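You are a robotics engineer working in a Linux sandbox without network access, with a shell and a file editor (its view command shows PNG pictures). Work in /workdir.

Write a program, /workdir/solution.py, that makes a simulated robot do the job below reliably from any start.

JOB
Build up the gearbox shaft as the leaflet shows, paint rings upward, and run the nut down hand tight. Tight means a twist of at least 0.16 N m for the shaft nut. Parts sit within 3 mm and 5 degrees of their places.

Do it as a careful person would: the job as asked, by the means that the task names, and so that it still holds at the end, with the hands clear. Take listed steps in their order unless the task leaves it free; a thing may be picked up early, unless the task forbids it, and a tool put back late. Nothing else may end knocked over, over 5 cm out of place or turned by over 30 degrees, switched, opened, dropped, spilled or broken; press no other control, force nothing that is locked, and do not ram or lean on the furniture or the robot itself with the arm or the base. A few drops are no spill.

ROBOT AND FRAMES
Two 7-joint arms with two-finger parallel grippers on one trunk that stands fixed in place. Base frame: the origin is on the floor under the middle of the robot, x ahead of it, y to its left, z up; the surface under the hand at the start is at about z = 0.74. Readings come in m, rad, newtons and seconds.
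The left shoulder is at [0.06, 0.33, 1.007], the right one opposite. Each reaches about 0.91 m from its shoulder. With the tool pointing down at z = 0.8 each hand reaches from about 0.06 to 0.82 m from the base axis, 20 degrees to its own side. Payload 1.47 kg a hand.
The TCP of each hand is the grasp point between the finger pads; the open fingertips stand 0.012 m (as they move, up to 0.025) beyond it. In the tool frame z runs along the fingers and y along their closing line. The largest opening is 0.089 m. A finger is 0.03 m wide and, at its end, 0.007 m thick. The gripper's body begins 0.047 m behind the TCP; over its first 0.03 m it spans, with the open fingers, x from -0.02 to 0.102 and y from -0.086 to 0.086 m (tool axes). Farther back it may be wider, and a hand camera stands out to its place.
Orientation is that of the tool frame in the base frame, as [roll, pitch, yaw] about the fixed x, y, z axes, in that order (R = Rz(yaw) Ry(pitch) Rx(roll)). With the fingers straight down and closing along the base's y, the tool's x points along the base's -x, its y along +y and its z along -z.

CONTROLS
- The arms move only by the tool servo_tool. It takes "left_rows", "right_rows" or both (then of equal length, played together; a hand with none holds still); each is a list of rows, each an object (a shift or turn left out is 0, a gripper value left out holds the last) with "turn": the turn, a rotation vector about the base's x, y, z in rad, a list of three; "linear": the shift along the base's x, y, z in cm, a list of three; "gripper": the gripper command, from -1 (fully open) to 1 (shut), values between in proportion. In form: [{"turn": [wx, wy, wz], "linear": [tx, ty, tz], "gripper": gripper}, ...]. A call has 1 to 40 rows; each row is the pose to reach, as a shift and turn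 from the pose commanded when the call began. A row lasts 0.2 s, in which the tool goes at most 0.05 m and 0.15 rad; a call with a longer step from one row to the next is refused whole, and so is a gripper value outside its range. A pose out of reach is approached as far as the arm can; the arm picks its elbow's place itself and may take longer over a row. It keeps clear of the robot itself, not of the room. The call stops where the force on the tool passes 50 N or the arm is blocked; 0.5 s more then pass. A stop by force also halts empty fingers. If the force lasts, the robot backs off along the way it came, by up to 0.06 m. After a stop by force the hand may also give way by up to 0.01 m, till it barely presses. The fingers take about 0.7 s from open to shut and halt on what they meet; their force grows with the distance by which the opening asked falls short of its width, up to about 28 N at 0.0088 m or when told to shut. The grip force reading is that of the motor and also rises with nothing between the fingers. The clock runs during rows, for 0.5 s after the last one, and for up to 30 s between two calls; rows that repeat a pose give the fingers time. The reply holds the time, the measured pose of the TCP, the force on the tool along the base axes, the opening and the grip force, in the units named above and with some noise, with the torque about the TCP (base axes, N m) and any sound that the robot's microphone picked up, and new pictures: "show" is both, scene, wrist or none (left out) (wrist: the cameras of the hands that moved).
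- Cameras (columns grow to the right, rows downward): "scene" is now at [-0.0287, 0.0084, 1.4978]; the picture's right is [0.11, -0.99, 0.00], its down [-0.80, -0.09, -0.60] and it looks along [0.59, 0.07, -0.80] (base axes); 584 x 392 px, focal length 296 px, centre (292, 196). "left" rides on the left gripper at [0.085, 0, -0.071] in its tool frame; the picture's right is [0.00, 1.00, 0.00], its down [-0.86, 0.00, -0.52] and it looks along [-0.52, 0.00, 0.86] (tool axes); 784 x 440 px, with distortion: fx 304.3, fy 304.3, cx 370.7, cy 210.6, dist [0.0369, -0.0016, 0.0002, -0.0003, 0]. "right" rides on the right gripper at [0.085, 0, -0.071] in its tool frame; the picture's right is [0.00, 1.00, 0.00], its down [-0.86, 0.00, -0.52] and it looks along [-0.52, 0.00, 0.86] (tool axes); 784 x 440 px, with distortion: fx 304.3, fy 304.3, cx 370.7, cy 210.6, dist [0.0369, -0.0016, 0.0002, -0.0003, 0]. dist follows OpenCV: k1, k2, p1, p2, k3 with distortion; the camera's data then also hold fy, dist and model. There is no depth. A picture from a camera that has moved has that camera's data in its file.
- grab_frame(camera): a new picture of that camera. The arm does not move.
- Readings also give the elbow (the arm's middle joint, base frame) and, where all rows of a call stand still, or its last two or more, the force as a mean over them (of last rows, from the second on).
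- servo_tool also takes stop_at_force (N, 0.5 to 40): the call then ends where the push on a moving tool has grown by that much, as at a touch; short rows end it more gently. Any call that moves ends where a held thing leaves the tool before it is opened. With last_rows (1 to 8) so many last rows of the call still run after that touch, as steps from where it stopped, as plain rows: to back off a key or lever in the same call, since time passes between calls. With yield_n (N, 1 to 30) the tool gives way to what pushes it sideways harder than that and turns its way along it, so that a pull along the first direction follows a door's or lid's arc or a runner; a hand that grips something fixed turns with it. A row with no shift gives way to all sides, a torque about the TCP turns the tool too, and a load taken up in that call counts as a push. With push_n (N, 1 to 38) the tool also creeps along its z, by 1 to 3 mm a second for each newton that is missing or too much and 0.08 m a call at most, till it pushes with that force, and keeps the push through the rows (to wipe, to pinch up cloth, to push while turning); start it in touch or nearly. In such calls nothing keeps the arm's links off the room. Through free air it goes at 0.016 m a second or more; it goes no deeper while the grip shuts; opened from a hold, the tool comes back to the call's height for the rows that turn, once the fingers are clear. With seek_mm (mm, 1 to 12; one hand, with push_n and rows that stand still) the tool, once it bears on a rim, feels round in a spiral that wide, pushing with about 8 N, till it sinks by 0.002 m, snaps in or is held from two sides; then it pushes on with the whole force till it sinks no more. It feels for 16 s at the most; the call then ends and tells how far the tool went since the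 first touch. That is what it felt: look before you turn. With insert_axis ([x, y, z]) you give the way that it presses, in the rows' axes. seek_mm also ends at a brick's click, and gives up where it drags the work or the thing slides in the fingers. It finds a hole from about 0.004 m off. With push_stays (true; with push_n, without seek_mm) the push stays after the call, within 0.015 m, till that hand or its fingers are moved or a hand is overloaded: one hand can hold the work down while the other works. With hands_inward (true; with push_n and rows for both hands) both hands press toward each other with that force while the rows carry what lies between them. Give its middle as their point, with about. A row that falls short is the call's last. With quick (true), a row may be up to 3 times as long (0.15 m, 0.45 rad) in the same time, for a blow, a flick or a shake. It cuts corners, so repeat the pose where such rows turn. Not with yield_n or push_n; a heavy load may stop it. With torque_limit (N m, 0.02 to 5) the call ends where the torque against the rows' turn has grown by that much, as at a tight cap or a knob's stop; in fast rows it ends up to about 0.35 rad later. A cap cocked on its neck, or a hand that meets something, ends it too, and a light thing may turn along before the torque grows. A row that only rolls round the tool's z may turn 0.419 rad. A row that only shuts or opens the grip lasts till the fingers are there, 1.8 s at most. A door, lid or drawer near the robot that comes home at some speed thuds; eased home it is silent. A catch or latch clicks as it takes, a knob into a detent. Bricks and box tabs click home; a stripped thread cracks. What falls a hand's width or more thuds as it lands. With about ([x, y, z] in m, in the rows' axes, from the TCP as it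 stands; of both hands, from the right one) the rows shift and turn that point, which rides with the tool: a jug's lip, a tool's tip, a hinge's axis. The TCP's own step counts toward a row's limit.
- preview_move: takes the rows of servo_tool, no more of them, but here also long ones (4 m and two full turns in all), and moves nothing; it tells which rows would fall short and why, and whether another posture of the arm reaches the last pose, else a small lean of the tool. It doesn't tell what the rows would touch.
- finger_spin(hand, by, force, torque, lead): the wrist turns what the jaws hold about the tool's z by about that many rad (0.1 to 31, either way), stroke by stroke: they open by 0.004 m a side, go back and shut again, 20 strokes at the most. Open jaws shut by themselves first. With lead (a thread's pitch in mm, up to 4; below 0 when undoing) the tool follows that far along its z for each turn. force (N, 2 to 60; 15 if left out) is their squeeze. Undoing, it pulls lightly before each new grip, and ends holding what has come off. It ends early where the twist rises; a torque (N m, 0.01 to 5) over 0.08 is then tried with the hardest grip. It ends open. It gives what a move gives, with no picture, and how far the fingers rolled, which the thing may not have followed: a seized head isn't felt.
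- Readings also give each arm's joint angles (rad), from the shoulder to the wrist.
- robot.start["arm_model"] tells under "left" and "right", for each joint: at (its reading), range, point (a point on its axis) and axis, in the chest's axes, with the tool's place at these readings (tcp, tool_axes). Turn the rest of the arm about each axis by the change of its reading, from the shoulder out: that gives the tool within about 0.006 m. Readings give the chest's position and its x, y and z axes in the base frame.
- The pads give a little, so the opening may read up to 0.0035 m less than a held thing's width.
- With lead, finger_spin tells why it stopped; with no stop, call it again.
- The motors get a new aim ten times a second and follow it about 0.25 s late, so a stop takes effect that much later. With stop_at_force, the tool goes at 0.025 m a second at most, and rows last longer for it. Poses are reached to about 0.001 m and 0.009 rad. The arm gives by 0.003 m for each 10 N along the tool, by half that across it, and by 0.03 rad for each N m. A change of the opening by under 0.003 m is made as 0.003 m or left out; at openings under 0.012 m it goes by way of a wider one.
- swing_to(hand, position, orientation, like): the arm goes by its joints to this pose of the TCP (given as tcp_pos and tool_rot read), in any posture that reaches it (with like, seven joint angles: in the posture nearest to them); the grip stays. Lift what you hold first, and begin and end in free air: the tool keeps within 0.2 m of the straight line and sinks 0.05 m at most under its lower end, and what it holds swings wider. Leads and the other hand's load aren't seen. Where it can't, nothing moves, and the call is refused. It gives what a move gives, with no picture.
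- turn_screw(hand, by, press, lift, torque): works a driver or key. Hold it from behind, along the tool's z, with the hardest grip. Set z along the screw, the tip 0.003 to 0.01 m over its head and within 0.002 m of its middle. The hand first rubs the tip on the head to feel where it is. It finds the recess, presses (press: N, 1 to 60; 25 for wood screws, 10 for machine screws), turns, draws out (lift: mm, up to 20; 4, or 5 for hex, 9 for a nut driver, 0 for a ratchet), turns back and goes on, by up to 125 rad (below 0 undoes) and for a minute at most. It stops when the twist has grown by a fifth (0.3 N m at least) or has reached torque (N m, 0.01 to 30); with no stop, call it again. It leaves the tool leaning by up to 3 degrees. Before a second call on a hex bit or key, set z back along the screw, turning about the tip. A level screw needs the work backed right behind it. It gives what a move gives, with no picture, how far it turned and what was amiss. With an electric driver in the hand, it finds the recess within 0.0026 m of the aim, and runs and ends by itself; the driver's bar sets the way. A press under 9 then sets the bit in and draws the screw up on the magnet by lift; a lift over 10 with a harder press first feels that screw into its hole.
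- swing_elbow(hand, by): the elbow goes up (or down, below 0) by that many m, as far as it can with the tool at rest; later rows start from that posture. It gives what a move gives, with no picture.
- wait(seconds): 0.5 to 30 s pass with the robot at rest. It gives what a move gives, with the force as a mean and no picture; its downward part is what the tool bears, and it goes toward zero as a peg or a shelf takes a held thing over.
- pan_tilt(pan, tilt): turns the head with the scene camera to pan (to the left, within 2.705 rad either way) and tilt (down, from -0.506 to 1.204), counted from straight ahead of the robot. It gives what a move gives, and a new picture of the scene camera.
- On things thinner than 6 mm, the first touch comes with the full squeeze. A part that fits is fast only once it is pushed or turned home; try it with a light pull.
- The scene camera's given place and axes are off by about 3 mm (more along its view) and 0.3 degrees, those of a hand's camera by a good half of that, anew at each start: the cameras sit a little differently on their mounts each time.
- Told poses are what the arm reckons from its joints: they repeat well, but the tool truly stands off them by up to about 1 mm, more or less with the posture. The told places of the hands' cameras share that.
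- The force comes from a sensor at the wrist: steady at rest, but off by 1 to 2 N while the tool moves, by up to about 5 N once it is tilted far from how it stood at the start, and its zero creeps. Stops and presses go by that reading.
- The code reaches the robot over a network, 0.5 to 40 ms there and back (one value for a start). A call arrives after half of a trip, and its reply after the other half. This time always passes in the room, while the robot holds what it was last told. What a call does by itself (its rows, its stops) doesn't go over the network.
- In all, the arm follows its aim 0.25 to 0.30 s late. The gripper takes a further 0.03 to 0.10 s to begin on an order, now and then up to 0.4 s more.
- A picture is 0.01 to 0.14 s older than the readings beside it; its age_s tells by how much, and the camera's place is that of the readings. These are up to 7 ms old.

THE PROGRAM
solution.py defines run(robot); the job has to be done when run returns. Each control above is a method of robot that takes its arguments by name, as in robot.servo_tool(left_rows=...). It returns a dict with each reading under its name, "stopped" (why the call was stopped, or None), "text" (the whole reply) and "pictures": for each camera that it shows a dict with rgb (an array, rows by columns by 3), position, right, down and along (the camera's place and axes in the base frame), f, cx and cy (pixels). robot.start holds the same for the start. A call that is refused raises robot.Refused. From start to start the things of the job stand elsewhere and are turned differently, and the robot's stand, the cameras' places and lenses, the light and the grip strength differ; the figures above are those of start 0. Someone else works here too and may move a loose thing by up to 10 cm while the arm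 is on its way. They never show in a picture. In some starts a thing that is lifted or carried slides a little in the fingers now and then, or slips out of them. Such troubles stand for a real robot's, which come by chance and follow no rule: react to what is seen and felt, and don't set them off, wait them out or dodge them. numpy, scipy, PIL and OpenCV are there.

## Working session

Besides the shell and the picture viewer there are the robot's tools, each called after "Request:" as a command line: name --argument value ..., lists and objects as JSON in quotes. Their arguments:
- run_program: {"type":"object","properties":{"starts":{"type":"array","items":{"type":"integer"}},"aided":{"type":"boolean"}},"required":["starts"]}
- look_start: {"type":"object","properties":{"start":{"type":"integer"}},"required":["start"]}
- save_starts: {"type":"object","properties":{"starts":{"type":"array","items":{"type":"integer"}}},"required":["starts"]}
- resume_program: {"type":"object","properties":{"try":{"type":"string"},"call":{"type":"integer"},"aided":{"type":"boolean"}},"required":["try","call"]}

Start 0 reads:
clock: 0.0
left_tcp_pos: [0.3675, 0.1336, 1.1585]
left_tool_rot: [-3.141, 0.001, -3.142]
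left_wrist_force: [0.0, 0.0, 0.0]
left_torque: [0.0, 0.0, 0.0]
left_grip_width: 0.0887
left_gripper_force: 0.1
left_joint angles: [0.993, -0.358, -0.319, 1.824, -0.112, 1.656, -2.461]
left_elbow: [0.043, 0.3859, 1.2991]
right_tcp_pos: [0.3687, -0.132, 1.1773]
right_tool_rot: [3.142, -0.002, 3.141]
right_wrist_force: [0.0, 0.0, 0.0]
right_torque: [0.0, 0.0, 0.0]
right_grip_width: 0.0887
right_gripper_force: 0.0
right_joint angles: [1.028, -0.332, -0.347, 1.744, -0.112, 1.712, -2.457]
right_elbow: [0.05, -0.3809, 1.2999]
chest position: [-0.0, 0.0002, 1.007]
chest axes: [[1.0, 0.0004, 0.0], [-0.0004, 1.0, 0.0], [0.0, 0.0, 1.0]]
head pan, tilt: [0.113, 0.93]
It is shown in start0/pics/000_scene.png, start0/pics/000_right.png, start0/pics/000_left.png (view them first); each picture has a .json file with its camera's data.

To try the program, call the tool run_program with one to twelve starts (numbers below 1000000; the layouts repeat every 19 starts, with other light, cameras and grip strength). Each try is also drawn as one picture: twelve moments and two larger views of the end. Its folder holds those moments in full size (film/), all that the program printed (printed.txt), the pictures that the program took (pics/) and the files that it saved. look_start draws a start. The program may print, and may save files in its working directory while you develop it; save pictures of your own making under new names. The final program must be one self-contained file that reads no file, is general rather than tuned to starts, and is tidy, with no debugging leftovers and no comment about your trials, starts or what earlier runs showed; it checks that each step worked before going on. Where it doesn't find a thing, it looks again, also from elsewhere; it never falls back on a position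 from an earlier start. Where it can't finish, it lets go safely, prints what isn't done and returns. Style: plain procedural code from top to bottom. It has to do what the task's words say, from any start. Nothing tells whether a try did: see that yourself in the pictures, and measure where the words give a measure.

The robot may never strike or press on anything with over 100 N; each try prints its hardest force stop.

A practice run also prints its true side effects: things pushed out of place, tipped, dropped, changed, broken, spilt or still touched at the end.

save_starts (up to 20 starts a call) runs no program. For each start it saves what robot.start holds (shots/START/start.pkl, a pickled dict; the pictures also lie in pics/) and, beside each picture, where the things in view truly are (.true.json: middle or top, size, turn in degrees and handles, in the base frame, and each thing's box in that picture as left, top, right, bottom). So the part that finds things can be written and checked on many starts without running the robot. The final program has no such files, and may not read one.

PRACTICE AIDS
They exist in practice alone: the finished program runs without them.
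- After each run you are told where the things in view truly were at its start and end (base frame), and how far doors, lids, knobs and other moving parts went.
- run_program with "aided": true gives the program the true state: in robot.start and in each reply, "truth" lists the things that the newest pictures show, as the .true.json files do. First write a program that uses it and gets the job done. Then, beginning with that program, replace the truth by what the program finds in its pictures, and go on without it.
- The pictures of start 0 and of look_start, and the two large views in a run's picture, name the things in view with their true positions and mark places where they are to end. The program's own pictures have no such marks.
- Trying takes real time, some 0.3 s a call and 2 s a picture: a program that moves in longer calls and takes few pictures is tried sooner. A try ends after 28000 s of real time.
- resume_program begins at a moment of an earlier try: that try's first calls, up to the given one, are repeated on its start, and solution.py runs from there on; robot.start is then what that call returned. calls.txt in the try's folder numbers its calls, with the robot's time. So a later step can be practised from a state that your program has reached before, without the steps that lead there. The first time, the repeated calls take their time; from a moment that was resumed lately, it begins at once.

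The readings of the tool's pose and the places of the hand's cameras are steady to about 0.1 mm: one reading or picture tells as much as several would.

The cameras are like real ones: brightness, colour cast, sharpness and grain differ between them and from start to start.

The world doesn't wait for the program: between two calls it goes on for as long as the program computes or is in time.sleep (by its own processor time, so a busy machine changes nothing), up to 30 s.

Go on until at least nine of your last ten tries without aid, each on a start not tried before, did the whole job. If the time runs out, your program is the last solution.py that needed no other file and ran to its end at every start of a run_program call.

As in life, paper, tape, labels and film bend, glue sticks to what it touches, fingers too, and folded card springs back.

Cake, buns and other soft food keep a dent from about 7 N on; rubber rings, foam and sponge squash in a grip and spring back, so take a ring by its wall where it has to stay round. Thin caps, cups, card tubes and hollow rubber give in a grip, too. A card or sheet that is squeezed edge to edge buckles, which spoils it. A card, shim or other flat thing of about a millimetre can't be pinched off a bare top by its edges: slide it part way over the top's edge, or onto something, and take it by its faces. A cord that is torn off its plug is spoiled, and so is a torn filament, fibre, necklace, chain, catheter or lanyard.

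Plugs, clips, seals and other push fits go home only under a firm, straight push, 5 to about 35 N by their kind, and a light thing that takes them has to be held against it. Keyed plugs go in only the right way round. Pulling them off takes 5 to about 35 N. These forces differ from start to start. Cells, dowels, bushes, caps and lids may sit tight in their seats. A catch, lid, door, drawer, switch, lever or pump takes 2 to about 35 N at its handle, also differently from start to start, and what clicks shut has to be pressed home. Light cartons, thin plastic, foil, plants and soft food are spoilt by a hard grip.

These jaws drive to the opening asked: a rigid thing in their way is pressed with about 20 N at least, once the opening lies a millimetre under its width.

```bash
cd /workdir; ls -laR . | head -50; cat start0/pics/*.json; nproc; free -g
```

```text
.:
total 16
drwxr-xr-x  4 agent agent 4096 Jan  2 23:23 .
drwxr-xr-x 22 root  root  4096 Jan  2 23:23 ..
drwxr-xr-x  2 agent agent 4096 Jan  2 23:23 pics
drwxr-xr-x  3 agent agent 4096 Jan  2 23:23 start0

./pics:
total 8
drwxr-xr-x 2 agent agent 4096 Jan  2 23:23 .
drwxr-xr-x 4 agent agent 4096 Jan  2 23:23 ..

./start0:
total 12
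drwxr-xr-x 3 agent agent 4096 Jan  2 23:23 .
drwxr-xr-x 4 agent agent 4096 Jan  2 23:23 ..
drwxr-xr-x 2 agent agent 4096 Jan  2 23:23 pics

./start0/pics:
total 1284
drwxr-xr-x 2 agent agent   4096 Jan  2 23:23 .
drwxr-xr-x 3 agent agent   4096 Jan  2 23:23 ..
-rw-r--r-- 1 agent agent    274 Jan  1  1970 000_left.json
-rw-r--r-- 1 agent agent 443929 Jan  1  1970 000_left.png
-rw-r--r-- 1 agent agent    273 Jan  1  1970 000_right.json
-rw-r--r-- 1 agent agent 459338 Jan  1  1970 000_right.png
-rw-r--r-- 1 agent agent    199 Jan  1  1970 000_scene.json
-rw-r--r-- 1 agent agent 384530 Jan  1  1970 000_scene.png
{"position": [0.2831, 0.134, 1.2279], "right": [0.0011, 1.0, 0.0001], "down": [0.8552, -0.0009, 0.5182], "along": [0.5182, -0.0005, -0.8552], "f": 304.3, "cx": 370.7, "cy": 210.6, "fy": 304.3, "dist": [0.0369, -0.0016, 0.0002, -0.0003, 0], "model": "radial", "age_s": 0.038}{"position": [0.2826, -0.1316, 1.2492], "right": [-0.0001, 1.0, -0.0001], "down": [0.8564, 0.0001, 0.5163], "along": [0.5163, -0.0, -0.8564], "f": 304.3, "cx": 370.7, "cy": 210.6, "fy": 304.3, "dist": [0.0369, -0.0016, 0.0002, -0.0003, 0], "model": "radial", "age_s": 0.05}{"position": [-0.0287, 0.0084, 1.4978], "right": [0.1142, -0.9935, 0.0], "down": [-0.7961, -0.0916, -0.5982], "along": [0.5942, 0.0683, -0.8014], "f": 295.7, "cx": 292.0, "cy": 196.0, "age_s": 0.032}2
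               total        used        free      shared  buff/cache   available
Mem:               3           0           3           0           0           3
Swap:              0           0           0
```

View /workdir/start0/pics/000_scene.png

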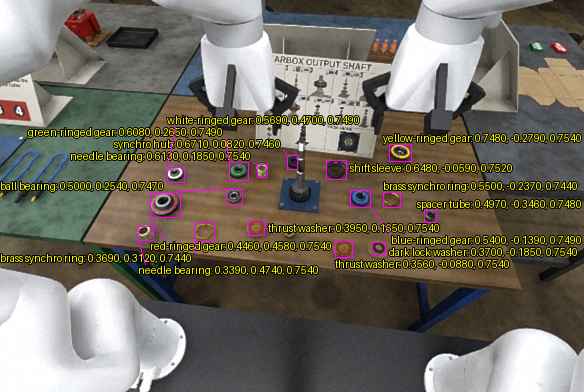

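View /workdir/start0/pics/000_right.png

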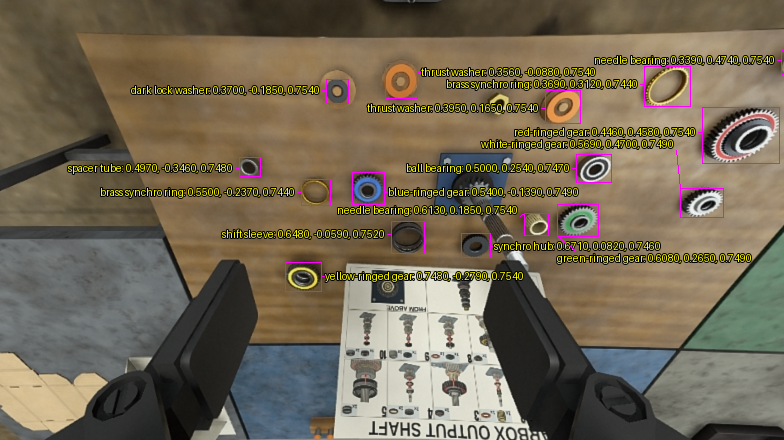

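View /workdir/start0/pics/000_left.png

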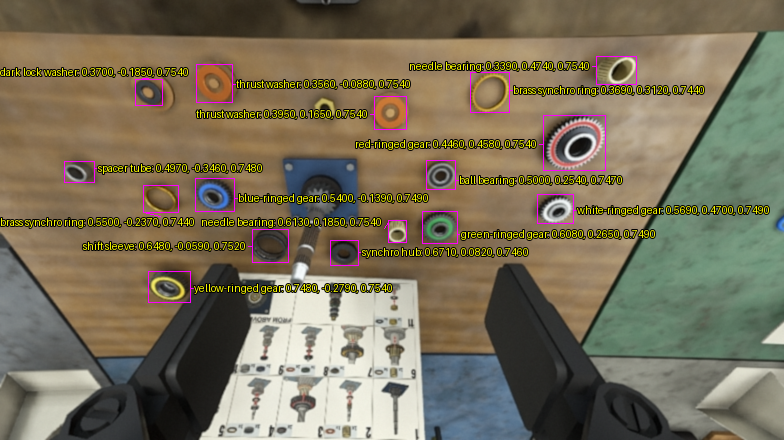

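Request:
save_starts --starts '[0,1,2,3,4,5,6,7,8,9,10,11,12,13,14,15,16,17,18]'

```text
shots/0: start.pkl, pics/000_scene.true.json, pics/000_right.true.json, pics/000_left.true.json
shots/1: start.pkl, pics/000_scene.true.json, pics/000_right.true.json, pics/000_left.true.json
shots/2: start.pkl, pics/000_scene.true.json, pics/000_right.true.json, pics/000_left.true.json
shots/3: start.pkl, pics/000_scene.true.json, pics/000_right.true.json, pics/000_left.true.json
shots/4: start.pkl, pics/000_scene.true.json, pics/000_right.true.json, pics/000_left.true.json
shots/5: start.pkl, pics/000_scene.true.json, pics/000_right.true.json, pics/000_left.true.json
shots/6: start.pkl, pics/000_scene.true.json, pics/000_right.true.json, pics/000_left.true.json
shots/7: start.pkl, pics/000_scene.true.json, pics/000_right.true.json, pics/000_left.true.json
shots/8: start.pkl, pics/000_scene.true.json, pics/000_right.true.json, pics/000_left.true.json
shots/9: start.pkl, pics/000_scene.true.json, pics/000_right.true.json, pics/000_left.true.json
shots/10: start.pkl, pics/000_scene.true.json, pics/000_right.true.json, pics/000_left.true.json
shots/11: start.pkl, pics/000_scene.true.json, pics/000_right.true.json, pics/000_left.true.json
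shots/12: start.pkl, pics/000_scene.true.json, pics/000_right.true.json, pics/000_left.true.json
shots/13: start.pkl, pics/000_scene.true.json, pics/000_right.true.json, pics/000_left.true.json
shots/14: start.pkl, pics/000_scene.true.json, pics/000_right.true.json, pics/000_left.true.json
shots/15: start.pkl, pics/000_scene.true.json, pics/000_right.true.json, pics/000_left.true.json
shots/16: start.pkl, pics/000_scene.true.json, pics/000_right.true.json, pics/000_left.true.json
shots/17: start.pkl, pics/000_scene.true.json, pics/000_right.true.json, pics/000_left.true.json
shots/18: start.pkl, pics/000_scene.true.json, pics/000_right.true.json, pics/000_left.true.json
```

Request:
look_start --start 1

```text
clock: 0.0
left_tcp_pos: [0.3779, 0.1026, 1.2118]
left_tool_rot: [-3.141, 0.0, -3.14]
left_wrist_force: [0.0, 0.0, 0.0]
left_torque: [0.0, 0.0, 0.0]
left_grip_width: 0.0889
left_gripper_force: 0.0
left_joint angles: [0.728, -0.18, -0.089, 1.518, -0.017, 1.803, -2.505]
left_elbow: [0.0619, 0.3339, 1.3049]
right_tcp_pos: [0.3604, -0.1529, 1.1317]
right_tool_rot: [3.141, 0.0, -3.142]
right_wrist_force: [0.0, 0.0, 0.0]
right_torque: [0.0, 0.0, 0.0]
right_grip_width: 0.0889
right_gripper_force: 0.1
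right_joint angles: [1.079, -0.459, -0.396, 1.965, -0.171, 1.602, -2.428]
right_elbow: [0.037, -0.416, 1.2909]
chest position: [-0.0001, 0.0001, 1.007]
chest axes: [[1.0, 0.0004, 0.0], [-0.0004, 1.0, 0.0], [0.0, 0.0, 1.0]]
head pan, tilt: [-0.016, 0.89]
pictures: runs/002_start1/pics/000_scene.png, runs/002_start1/pics/000_right.png, runs/002_start1/pics/000_left.png
```

```bash
cd /workdir; cat shots/0/pics/000_scene.true.json; echo; ls shots/0 shots/0/pics; python3 -c "
import pickle
d=pickle.load(open('shots/0/start.pkl','rb'))
for k,v in d.items():
    if k=='pictures':
        for c,p in v.items(): print(c,{a:(b if a!='rgb' else b.shape) for a,b in p.items()})
    else: print(k,':',v)
"; python3 -c "import cv2,scipy,numpy,sys; print(cv2.__version__,scipy.__version__,numpy.__version__,sys.version)"; pip list 2>/dev/null
```

```text
{"time_s": 0.0, "things": [{"name": "thrust washer", "centre": [0.395, 0.165, 0.754], "size": [0.048, 0.048, 0.004], "yaw": -109.0, "tilt": 0, "foot_top_z": [0.752, 0.756], "box": [248, 220, 264, 235]}, {"name": "needle bearing", "centre": [0.613, 0.185, 0.754], "size": [0.032, 0.032, 0.028], "yaw": 88.0, "tilt": 0, "foot_top_z": [0.74, 0.768], "box": [257, 164, 267, 177]}, {"name": "red-ringed gear", "centre": [0.446, 0.458, 0.754], "size": [0.083, 0.083, 0.028], "yaw": -111.0, "tilt": 0, "foot_top_z": [0.74, 0.768], "box": [150, 192, 180, 217]}, {"name": "brass synchro ring", "centre": [0.55, -0.237, 0.744], "size": [0.054, 0.054, 0.008], "yaw": -159.0, "tilt": 0, "foot_top_z": [0.74, 0.748], "box": [383, 192, 400, 207]}, {"name": "synchro hub", "centre": [0.671, 0.082, 0.746], "size": [0.053, 0.053, 0.012], "yaw": -112.0, "tilt": 0, "foot_top_z": [0.74, 0.752], "box": [287, 155, 297, 169]}, {"name": "shift sleeve", "centre": [0.648, -0.059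, 0.752], "size": [0.064, 0.064, 0.024], "yaw": 21.0, "tilt": 0, "foot_top_z": [0.74, 0.764], "box": [326, 160, 346, 179]}, {"name": "brass synchro ring", "centre": [0.369, 0.312, 0.744], "size": [0.054, 0.054, 0.008], "yaw": -5.0, "tilt": 0, "foot_top_z": [0.74, 0.748], "box": [195, 223, 214, 240]}, {"name": "needle bearing", "centre": [0.339, 0.474, 0.754], "size": [0.032, 0.032, 0.028], "yaw": 13.0, "tilt": 0, "foot_top_z": [0.74, 0.768], "box": [138, 226, 153, 240]}, {"name": "yellow-ringed gear", "centre": [0.748, -0.279, 0.754], "size": [0.073, 0.073, 0.028], "yaw": -67.0, "tilt": 0, "foot_top_z": [0.74, 0.768], "box": [389, 144, 411, 161]}, {"name": "thrust washer", "centre": [0.356, -0.088, 0.754], "size": [0.048, 0.048, 0.004], "yaw": -84.0, "tilt": 0, "foot_top_z": [0.752, 0.756], "box": [335, 241, 352, 257]}, {"name": "green-ringed gear", "centre": [0.608, 0.265, 0.749], "size": [0.064, 0.064, 0.019], "yaw": -108.0, "tilt": 0, "foot_top_z": [0.74, 0.759], "box": [229, 162, 248, 180]}, {"name": "spacer tube", "centre": [0.497, -0.346, 0.748], "size": [0.031, 0.031, 0.016], "yaw": -123.0, "tilt": 0, "foot_top_z": [0.74, 0.756], "box": [424, 210, 436, 222]}, {"name": "blue-ringed gear", "centre": [0.54, -0.139, 0.749], "size": [0.058, 0.058, 0.019], "yaw": -92.0, "tilt": 0, "foot_top_z": [0.74, 0.759], "box": [350, 190, 370, 207]}, {"name": "ball bearing", "centre": [0.5, 0.254, 0.747], "size": [0.047, 0.047, 0.014], "yaw": -162.0, "tilt": 0, "foot_top_z": [0.74, 0.754], "box": [226, 189, 242, 204]}, {"name": "white-ringed gear", "centre": [0.569, 0.47, 0.749], "size": [0.053, 0.053, 0.019], "yaw": 53.0, "tilt": 0, "foot_top_z": [0.74, 0.759], "box": [167, 167, 184, 182]}, {"name": "dark lock washer", "centre": [0.37, -0.185, 0.754], "size": [0.034, 0.034, 0.004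], "yaw": -95.0, "tilt": 0, "foot_top_z": [0.752, 0.756], "box": [372, 242, 385, 254]}]}
shots/0:
pics
start.pkl

shots/0/pics:
000_left.json
000_left.png
000_left.true.json
000_right.json
000_right.png
000_right.true.json
000_scene.json
000_scene.png
000_scene.true.json
stopped : None
text : clock: 0.0
left_tcp_pos: [0.3675, 0.1336, 1.1585]
left_tool_rot: [-3.141, 0.001, -3.142]
left_wrist_force: [0.0, 0.0, 0.0]
left_torque: [0.0, 0.0, 0.0]
left_grip_width: 0.0887
left_gripper_force: 0.1
left_joint angles: [0.993, -0.358, -0.319, 1.824, -0.112, 1.656, -2.461]
left_elbow: [0.043, 0.3859, 1.2991]
right_tcp_pos: [0.3687, -0.132, 1.1773]
right_tool_rot: [3.142, -0.002, 3.141]
right_wrist_force: [0.0, 0.0, 0.0]
right_torque: [0.0, 0.0, 0.0]
right_grip_width: 0.0887
right_gripper_force: 0.0
right_joint angles: [1.028, -0.332, -0.347, 1.744, -0.112, 1.712, -2.457]
right_elbow: [0.05, -0.3809, 1.2999]
chest position: [-0.0, 0.0002, 1.007]
chest axes: [[1.0, 0.0004, 0.0], [-0.0004, 1.0, 0.0], [0.0, 0.0, 1.0]]
head pan, tilt: [0.113, 0.93]
clock : 0.0
left_tcp_pos : [0.3675, 0.1336, 1.1585]
left_tool_rot : [-3.141, 0.001, -3.142]
left_wrist_force : [0.0, 0.0, 0.0]
left_torque : [0.0, 0.0, 0.0]
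left_grip_width : 0.0887
left_gripper_force : 0.1
left_joint angles : [0.993, -0.358, -0.319, 1.824, -0.112, 1.656, -2.461]
left_elbow : [0.043, 0.3859, 1.2991]
right_tcp_pos : [0.3687, -0.132, 1.1773]
right_tool_rot : [3.142, -0.002, 3.141]
right_wrist_force : [0.0, 0.0, 0.0]
right_torque : [0.0, 0.0, 0.0]
right_grip_width : 0.0887
right_gripper_force : 0.0
right_joint angles : [1.028, -0.332, -0.347, 1.744, -0.112, 1.712, -2.457]
right_elbow : [0.05, -0.3809, 1.2999]
chest position : [-0.0, 0.0002, 1.007]
chest axes : [[1.0, 0.0004, 0.0], [-0.0004, 1.0, 0.0], [0.0, 0.0, 1.0]]
head pan, tilt : [0.113, 0.93]
scene {'position': array([-0.0287,  0.0084,  1.4978]), 'right': array([ 0.1142, -0.9935,  0.    ]), 'down': array([-0.7961, -0.0916, -0.5982]), 'along': array([ 0.5942,  0.0683, -0.8014]), 'f': 295.7, 'cx': 292.0, 'cy': 196.0, 'age_s': 0.032, 'rgb': (392, 584, 3)}
right {'position': array([ 0.2826, -0.1316,  1.2492]), 'right': array([-1.e-04,  1.e+00, -1.e-04]), 'down': array([8.564e-01, 1.000e-04, 5.163e-01]), 'along': array([ 0.5163, -0.    , -0.8564]), 'f': 304.3, 'cx': 370.7, 'cy': 210.6, 'fy': 304.3, 'dist': array([ 0.0369, -0.0016,  0.0002, -0.0003,  0.    ]), 'model': 'radial', 'age_s': 0.05, 'rgb': (440, 784, 3)}
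left {'position': array([0.2831, 0.134 , 1.2279]), 'right': array([1.1e-03, 1.0e+00, 1.0e-04]), 'down': array([ 0.8552, -0.0009,  0.5182]), 'along': array([ 5.182e-01, -5.000e-04, -8.552e-01]), 'f': 304.3, 'cx': 370.7, 'cy': 210.6, 'fy': 304.3, 'dist': array([ 0.0369, -0.0016,  0.0002, -0.0003,  0.    ]), 'model': 'radial', 'age_s': 0.038, 'rgb': (440, 784, 3)}
arm_model : {'left': {'at': [0.99309, -0.35727, -0.31974, 1.82404, -0.1117, 1.65667, -2.46022], 'range': [[-3.05433, 3.05433], [-2.02458, 2.05949], [-3.05433, 3.05433], [-0.05236, 3.15905], [-3.05433, 3.05433], [-1.65806, 3.10669], [-3.05433, 3.05433]], 'point': [[0.06, 0.33, 0.0], [0.06, 0.33, 0.0], [0.0041, 0.4158, 0.2745], [0.0434, 0.3857, 0.2919], [0.3083, 0.1813, 0.3983], [0.3083, 0.1813, 0.3983], [0.3674, 0.1334, 0.3014]], 'axis': [[0.0, 0.0, -1.0], [0.8377, 0.5461, 0.0], [0.1909, -0.2929, -0.9369], [0.6345, 0.7651, -0.1099], [-0.7729, 0.6286, -0.0866], [0.6308, 0.7759, 0.0012], [-0.0014, -0.0005, 1.0]], 'slides': [False, False, False, False, False, False, False], 'tcp': [0.3676, 0.1335, 0.1516], 'tool_axes': [[-1.0, 0.0013, -0.0014], [0.0013, 1.0, 0.0005], [0.0014, 0.0005, -1.0]]}, 'right': {'at': [1.0287, -0.33179, -0.34645, 1.74323, -0.11135, 1.71147, -2.4569], 'range': [[-3.05433, 3.05433], [-2.02458, 2.05949], [-3.05433, 3.05433], [-0.05236, 3.15905], [-3.05433, 3.05433], [-1.65806, 3.10669], [-3.05433, 3.05433]], 'point': [[0.06, -0.33, 0.0], [0.06, -0.33, 0.0], [0.0108, -0.4118, 0.277], [0.0501, -0.381, 0.2931], [0.3101, -0.1802, 0.4172], [0.3101, -0.1802, 0.4172], [0.3689, -0.1321, 0.3201]], 'axis': [[0.0, 0.0, 1.0], [-0.8566, 0.5159, 0.0], [-0.1681, -0.2791, 0.9454], [-0.6401, 0.7603, 0.1106], [0.7674, 0.6258, 0.1397], [-0.632, 0.7749, 0.0007], [-0.0009, 0.0001, -1.0]], 'slides': [False, False, False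, False, False, False, False], 'tcp': [0.3688, -0.1321, 0.1703], 'tool_axes': [[-1.0, 0.0005, 0.0009], [0.0005, 1.0, 0.0001], [-0.0009, 0.0001, -1.0]]}}
4.12.0 1.16.1 2.3.5 3.13.15 (main, Aug  5 2026, 12:25:43) [GCC 15.3.0]
```

View /workdir/runs/002_start1/pics/000_scene.png

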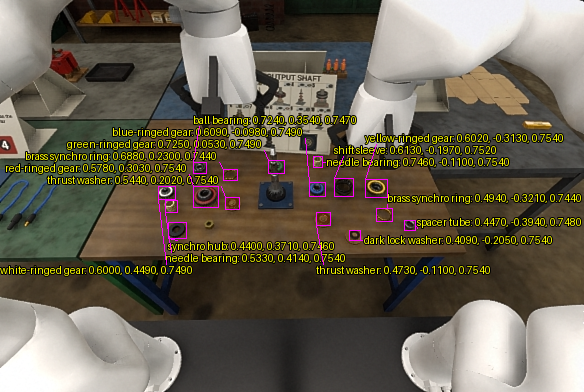

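View /workdir/runs/002_start1/pics/000_right.png

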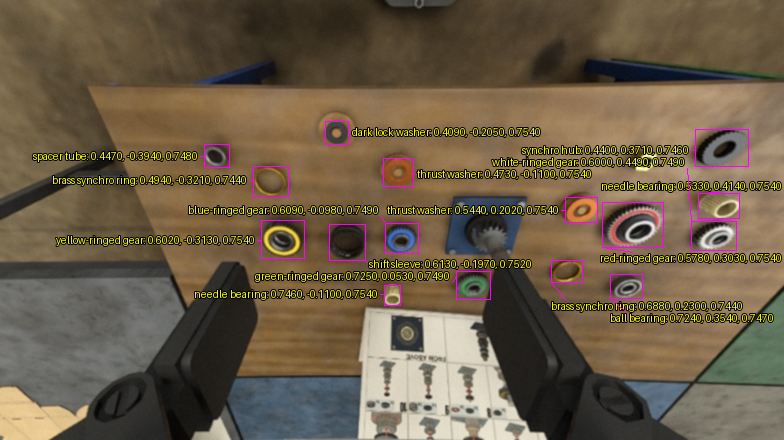

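```bash
cd /workdir; mkdir -p dev v; cat > dev/mont.py <<'E'
import cv2,numpy as np,sys
def mont(files,cols,scale=1.0,out='v/m.png'):
    ims=[cv2.imread(f) if isinstance(f,str) else f for f in files]
    ims=[cv2.resize(i,None,fx=scale,fy=scale,interpolation=cv2.INTER_AREA if scale<1 else cv2.INTER_CUBIC) for i in ims]
    h=max(i.shape[0] for i in ims);w=max(i.shape[1] for i in ims)
    rows=(len(ims)+cols-1)//cols
    M=np.zeros((rows*h,cols*w,3),np.uint8)
    for k,i in enumerate(ims):
        M[k//cols*h:k//cols*h+i.shape[0],k%cols*w:k%cols*w+i.shape[1]]=i
    cv2.imwrite(out,M)
if __name__=='__main__':
    mont(sys.argv[4:],int(sys.argv[2]),float(sys.argv[3]),sys.argv[1])
E
python3 dev/mont.py v/a.png 3 1 shots/{0,1,2,3,4,5,6,7,8}/pics/000_scene.png
python3 dev/mont.py v/b.png 3 1 shots/{9,10,11,12,13,14,15,16,17,18}/pics/000_scene.png
python3 - <<'E'
import json
for s in range(19):
    T={}
    for c in ['scene','left','right']:
        for t in json.load(open(f'shots/{s}/pics/000_{c}.true.json'))['things']:
            T[(t['name'],tuple(t.get('centre',t.get('top',[0]))))]=t
    print('start',s,len(T))
    if s<4:
        for k in sorted(T): print('  ',{a:b for a,b in T[k].items() if a!='box'})
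E
```

```text
start 0 16
   {'name': 'ball bearing', 'centre': [0.5, 0.254, 0.747], 'size': [0.047, 0.047, 0.014], 'yaw': -162.0, 'tilt': 0, 'foot_top_z': [0.74, 0.754]}
   {'name': 'blue-ringed gear', 'centre': [0.54, -0.139, 0.749], 'size': [0.058, 0.058, 0.019], 'yaw': -92.0, 'tilt': 0, 'foot_top_z': [0.74, 0.759]}
   {'name': 'brass synchro ring', 'centre': [0.369, 0.312, 0.744], 'size': [0.054, 0.054, 0.008], 'yaw': -5.0, 'tilt': 0, 'foot_top_z': [0.74, 0.748]}
   {'name': 'brass synchro ring', 'centre': [0.55, -0.237, 0.744], 'size': [0.054, 0.054, 0.008], 'yaw': -159.0, 'tilt': 0, 'foot_top_z': [0.74, 0.748]}
   {'name': 'dark lock washer', 'centre': [0.37, -0.185, 0.754], 'size': [0.034, 0.034, 0.004], 'yaw': -95.0, 'tilt': 0, 'foot_top_z': [0.752, 0.756]}
   {'name': 'green-ringed gear', 'centre': [0.608, 0.265, 0.749], 'size': [0.064, 0.064, 0.019], 'yaw': -108.0, 'tilt': 0, 'foot_top_z': [0.74, 0.759]}
   {'name': 'needle bearing', 'centre': [0.339, 0.474, 0.754], 'size': [0.032, 0.032, 0.028], 'yaw': 13.0, 'tilt': 0, 'foot_top_z': [0.74, 0.768]}
   {'name': 'needle bearing', 'centre': [0.613, 0.185, 0.754], 'size': [0.032, 0.032, 0.028], 'yaw': 88.0, 'tilt': 0, 'foot_top_z': [0.74, 0.768]}
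   {'name': 'red-ringed gear', 'centre': [0.446, 0.458, 0.754], 'size': [0.083, 0.083, 0.028], 'yaw': -111.0, 'tilt': 0, 'foot_top_z': [0.74, 0.768]}
   {'name': 'shift sleeve', 'centre': [0.648, -0.059, 0.752], 'size': [0.064, 0.064, 0.024], 'yaw': 21.0, 'tilt': 0, 'foot_top_z': [0.74, 0.764]}
   {'name': 'spacer tube', 'centre': [0.497, -0.346, 0.748], 'size': [0.031, 0.031, 0.016], 'yaw': -123.0, 'tilt': 0, 'foot_top_z': [0.74, 0.756]}
   {'name': 'synchro hub', 'centre': [0.671, 0.082, 0.746], 'size': [0.053, 0.053, 0.012], 'yaw': -112.0, 'tilt': 0, 'foot_top_z': [0.74, 0.752]}
   {'name': 'thrust washer', 'centre': [0.356, -0.088, 0.754], 'size': [0.048, 0.048, 0.004], 'yaw': -84.0, 'tilt': 0, 'foot_top_z': [0.752, 0.756]}
   {'name': 'thrust washer', 'centre': [0.395, 0.165, 0.754], 'size': [0.048, 0.048, 0.004], 'yaw': -109.0, 'tilt': 0, 'foot_top_z': [0.752, 0.756]}
   {'name': 'white-ringed gear', 'centre': [0.569, 0.47, 0.749], 'size': [0.053, 0.053, 0.019], 'yaw': 53.0, 'tilt': 0, 'foot_top_z': [0.74, 0.759]}
   {'name': 'yellow-ringed gear', 'centre': [0.748, -0.279, 0.754], 'size': [0.073, 0.073, 0.028], 'yaw': -67.0, 'tilt': 0, 'foot_top_z': [0.74, 0.768]}
start 1 16
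   {'name': 'ball bearing', 'centre': [0.724, 0.354, 0.747], 'size': [0.047, 0.047, 0.014], 'yaw': 95.0, 'tilt': 0, 'foot_top_z': [0.74, 0.754]}
   {'name': 'blue-ringed gear', 'centre': [0.609, -0.098, 0.749], 'size': [0.058, 0.058, 0.019], 'yaw': -39.0, 'tilt': 0, 'foot_top_z': [0.74, 0.759]}
   {'name': 'brass synchro ring', 'centre': [0.494, -0.321, 0.744], 'size': [0.054, 0.054, 0.008], 'yaw': -88.0, 'tilt': 0, 'foot_top_z': [0.74, 0.748]}
   {'name': 'brass synchro ring', 'centre': [0.688, 0.23, 0.744], 'size': [0.054, 0.054, 0.008], 'yaw': -137.0, 'tilt': 0, 'foot_top_z': [0.74, 0.748]}
   {'name': 'dark lock washer', 'centre': [0.409, -0.205, 0.754], 'size': [0.034, 0.034, 0.004], 'yaw': -77.0, 'tilt': 0, 'foot_top_z': [0.752, 0.756]}
   {'name': 'green-ringed gear', 'centre': [0.725, 0.053, 0.749], 'size': [0.064, 0.064, 0.019], 'yaw': 105.0, 'tilt': 0, 'foot_top_z': [0.74, 0.759]}
   {'name': 'needle bearing', 'centre': [0.533, 0.414, 0.754], 'size': [0.032, 0.032, 0.028], 'yaw': -18.0, 'tilt': 0, 'foot_top_z': [0.74, 0.768]}
   {'name': 'needle bearing', 'centre': [0.746, -0.11, 0.754], 'size': [0.032, 0.032, 0.028], 'yaw': 91.0, 'tilt': 0, 'foot_top_z': [0.74, 0.768]}
   {'name': 'red-ringed gear', 'centre': [0.578, 0.303, 0.754], 'size': [0.083, 0.083, 0.028], 'yaw': -12.0, 'tilt': 0, 'foot_top_z': [0.74, 0.768]}
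   {'name': 'shift sleeve', 'centre': [0.613, -0.197, 0.752], 'size': [0.064, 0.064, 0.024], 'yaw': -70.0, 'tilt': 0, 'foot_top_z': [0.74, 0.764]}
   {'name': 'spacer tube', 'centre': [0.447, -0.394, 0.748], 'size': [0.031, 0.031, 0.016], 'yaw': -65.0, 'tilt': 0, 'foot_top_z': [0.74, 0.756]}
   {'name': 'synchro hub', 'centre': [0.44, 0.371, 0.746], 'size': [0.053, 0.053, 0.012], 'yaw': 141.0, 'tilt': 0, 'foot_top_z': [0.74, 0.752]}
   {'name': 'thrust washer', 'centre': [0.473, -0.11, 0.754], 'size': [0.048, 0.048, 0.004], 'yaw': -58.0, 'tilt': 0, 'foot_top_z': [0.752, 0.756]}
   {'name': 'thrust washer', 'centre': [0.544, 0.202, 0.754], 'size': [0.048, 0.048, 0.004], 'yaw': -76.0, 'tilt': 0, 'foot_top_z': [0.752, 0.756]}
   {'name': 'white-ringed gear', 'centre': [0.6, 0.449, 0.749], 'size': [0.053, 0.053, 0.019], 'yaw': -92.0, 'tilt': 0, 'foot_top_z': [0.74, 0.759]}
   {'name': 'yellow-ringed gear', 'centre': [0.602, -0.313, 0.754], 'size': [0.073, 0.073, 0.028], 'yaw': -80.0, 'tilt': 0, 'foot_top_z': [0.74, 0.768]}
start 2 16
   {'name': 'ball bearing', 'centre': [0.528, 0.409, 0.747], 'size': [0.047, 0.047, 0.014], 'yaw': -144.0, 'tilt': 0, 'foot_top_z': [0.74, 0.754]}
   {'name': 'blue-ringed gear', 'centre': [0.703, -0.117, 0.749], 'size': [0.058, 0.058, 0.019], 'yaw': 33.0, 'tilt': 0, 'foot_top_z': [0.74, 0.759]}
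   {'name': 'brass synchro ring', 'centre': [0.569, -0.429, 0.744], 'size': [0.054, 0.054, 0.008], 'yaw': -167.0, 'tilt': 0, 'foot_top_z': [0.74, 0.748]}
   {'name': 'brass synchro ring', 'centre': [0.621, 0.448, 0.744], 'size': [0.054, 0.054, 0.008], 'yaw': -119.0, 'tilt': 0, 'foot_top_z': [0.74, 0.748]}
   {'name': 'dark lock washer', 'centre': [0.578, -0.244, 0.754], 'size': [0.034, 0.034, 0.004], 'yaw': -111.0, 'tilt': 0, 'foot_top_z': [0.752, 0.756]}
   {'name': 'green-ringed gear', 'centre': [0.683, 0.303, 0.749], 'size': [0.064, 0.064, 0.019], 'yaw': 150.0, 'tilt': 0, 'foot_top_z': [0.74, 0.759]}
   {'name': 'needle bearing', 'centre': [0.647, 0.149, 0.754], 'size': [0.032, 0.032, 0.028], 'yaw': -66.0, 'tilt': 0, 'foot_top_z': [0.74, 0.768]}
   {'name': 'needle bearing', 'centre': [0.738, 0.049, 0.754], 'size': [0.032, 0.032, 0.028], 'yaw': -156.0, 'tilt': 0, 'foot_top_z': [0.74, 0.768]}
   {'name': 'red-ringed gear', 'centre': [0.745, 0.148, 0.754], 'size': [0.083, 0.083, 0.028], 'yaw': 92.0, 'tilt': 0, 'foot_top_z': [0.74, 0.768]}
   {'name': 'shift sleeve', 'centre': [0.659, -0.369, 0.752], 'size': [0.064, 0.064, 0.024], 'yaw': -8.0, 'tilt': 0, 'foot_top_z': [0.74, 0.764]}
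   {'name': 'spacer tube', 'centre': [0.492, -0.333, 0.748], 'size': [0.031, 0.031, 0.016], 'yaw': 50.0, 'tilt': 0, 'foot_top_z': [0.74, 0.756]}
   {'name': 'synchro hub', 'centre': [0.49, 0.005, 0.746], 'size': [0.053, 0.053, 0.012], 'yaw': -73.0, 'tilt': 0, 'foot_top_z': [0.74, 0.752]}
   {'name': 'thrust washer', 'centre': [0.458, 0.122, 0.754], 'size': [0.048, 0.048, 0.004], 'yaw': -71.0, 'tilt': 0, 'foot_top_z': [0.752, 0.756]}
   {'name': 'thrust washer', 'centre': [0.487, -0.127, 0.754], 'size': [0.048, 0.048, 0.004], 'yaw': -85.0, 'tilt': 0, 'foot_top_z': [0.752, 0.756]}
   {'name': 'white-ringed gear', 'centre': [0.564, 0.281, 0.749], 'size': [0.053, 0.053, 0.019], 'yaw': -177.0, 'tilt': 0, 'foot_top_z': [0.74, 0.759]}
   {'name': 'yellow-ringed gear', 'centre': [0.693, -0.245, 0.754], 'size': [0.073, 0.073, 0.028], 'yaw': 143.0, 'tilt': 0, 'foot_top_z': [0.74, 0.768]}
start 3 16
   {'name': 'ball bearing', 'centre': [0.555, 0.433, 0.747], 'size': [0.047, 0.047, 0.014], 'yaw': -143.0, 'tilt': 0, 'foot_top_z': [0.74, 0.754]}
   {'name': 'blue-ringed gear', 'centre': [0.565, -0.235, 0.749], 'size': [0.058, 0.058, 0.019], 'yaw': -114.0, 'tilt': 0, 'foot_top_z': [0.74, 0.759]}
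   {'name': 'brass synchro ring', 'centre': [0.568, 0.114, 0.744], 'size': [0.054, 0.054, 0.008], 'yaw': 111.0, 'tilt': 0, 'foot_top_z': [0.74, 0.748]}
   {'name': 'brass synchro ring', 'centre': [0.609, -0.114, 0.744], 'size': [0.054, 0.054, 0.008], 'yaw': -21.0, 'tilt': 0, 'foot_top_z': [0.74, 0.748]}
   {'name': 'dark lock washer', 'centre': [0.458, -0.212, 0.754], 'size': [0.034, 0.034, 0.004], 'yaw': -78.0, 'tilt': 0, 'foot_top_z': [0.752, 0.756]}
   {'name': 'green-ringed gear', 'centre': [0.458, 0.23, 0.749], 'size': [0.064, 0.064, 0.019], 'yaw': -178.0, 'tilt': 0, 'foot_top_z': [0.74, 0.759]}
   {'name': 'needle bearing', 'centre': [0.377, -0.095, 0.754], 'size': [0.032, 0.032, 0.028], 'yaw': 175.0, 'tilt': 0, 'foot_top_z': [0.74, 0.768]}
   {'name': 'needle bearing', 'centre': [0.668, 0.118, 0.754], 'size': [0.032, 0.032, 0.028], 'yaw': -171.0, 'tilt': 0, 'foot_top_z': [0.74, 0.768]}
   {'name': 'red-ringed gear', 'centre': [0.742, 0.383, 0.754], 'size': [0.083, 0.083, 0.028], 'yaw': -30.0, 'tilt': 0, 'foot_top_z': [0.74, 0.768]}
   {'name': 'shift sleeve', 'centre': [0.717, -0.183, 0.752], 'size': [0.064, 0.064, 0.024], 'yaw': -36.0, 'tilt': 0, 'foot_top_z': [0.74, 0.764]}
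   {'name': 'spacer tube', 'centre': [0.475, -0.334, 0.748], 'size': [0.031, 0.031, 0.016], 'yaw': 147.0, 'tilt': 0, 'foot_top_z': [0.74, 0.756]}
   {'name': 'synchro hub', 'centre': [0.649, 0.27, 0.746], 'size': [0.053, 0.053, 0.012], 'yaw': -173.0, 'tilt': 0, 'foot_top_z': [0.74, 0.752]}
   {'name': 'thrust washer', 'centre': [0.45, -0.124, 0.754], 'size': [0.048, 0.048, 0.004], 'yaw': -73.0, 'tilt': 0, 'foot_top_z': [0.752, 0.756]}
   {'name': 'thrust washer', 'centre': [0.464, 0.147, 0.754], 'size': [0.048, 0.048, 0.004], 'yaw': -96.0, 'tilt': 0, 'foot_top_z': [0.752, 0.756]}
   {'name': 'white-ringed gear', 'centre': [0.42, -0.018, 0.749], 'size': [0.053, 0.053, 0.019], 'yaw': -62.0, 'tilt': 0, 'foot_top_z': [0.74, 0.759]}
   {'name': 'yellow-ringed gear', 'centre': [0.685, -0.287, 0.754], 'size': [0.073, 0.073, 0.028], 'yaw': 8.0, 'tilt': 0, 'foot_top_z': [0.74, 0.768]}
start 4 16
start 5 16
start 6 16
start 7 16
start 8 16
start 9 16
start 10 16
start 11 16
start 12 16
start 13 16
start 14 16
start 15 16
start 16 16
start 17 16
start 18 16
```

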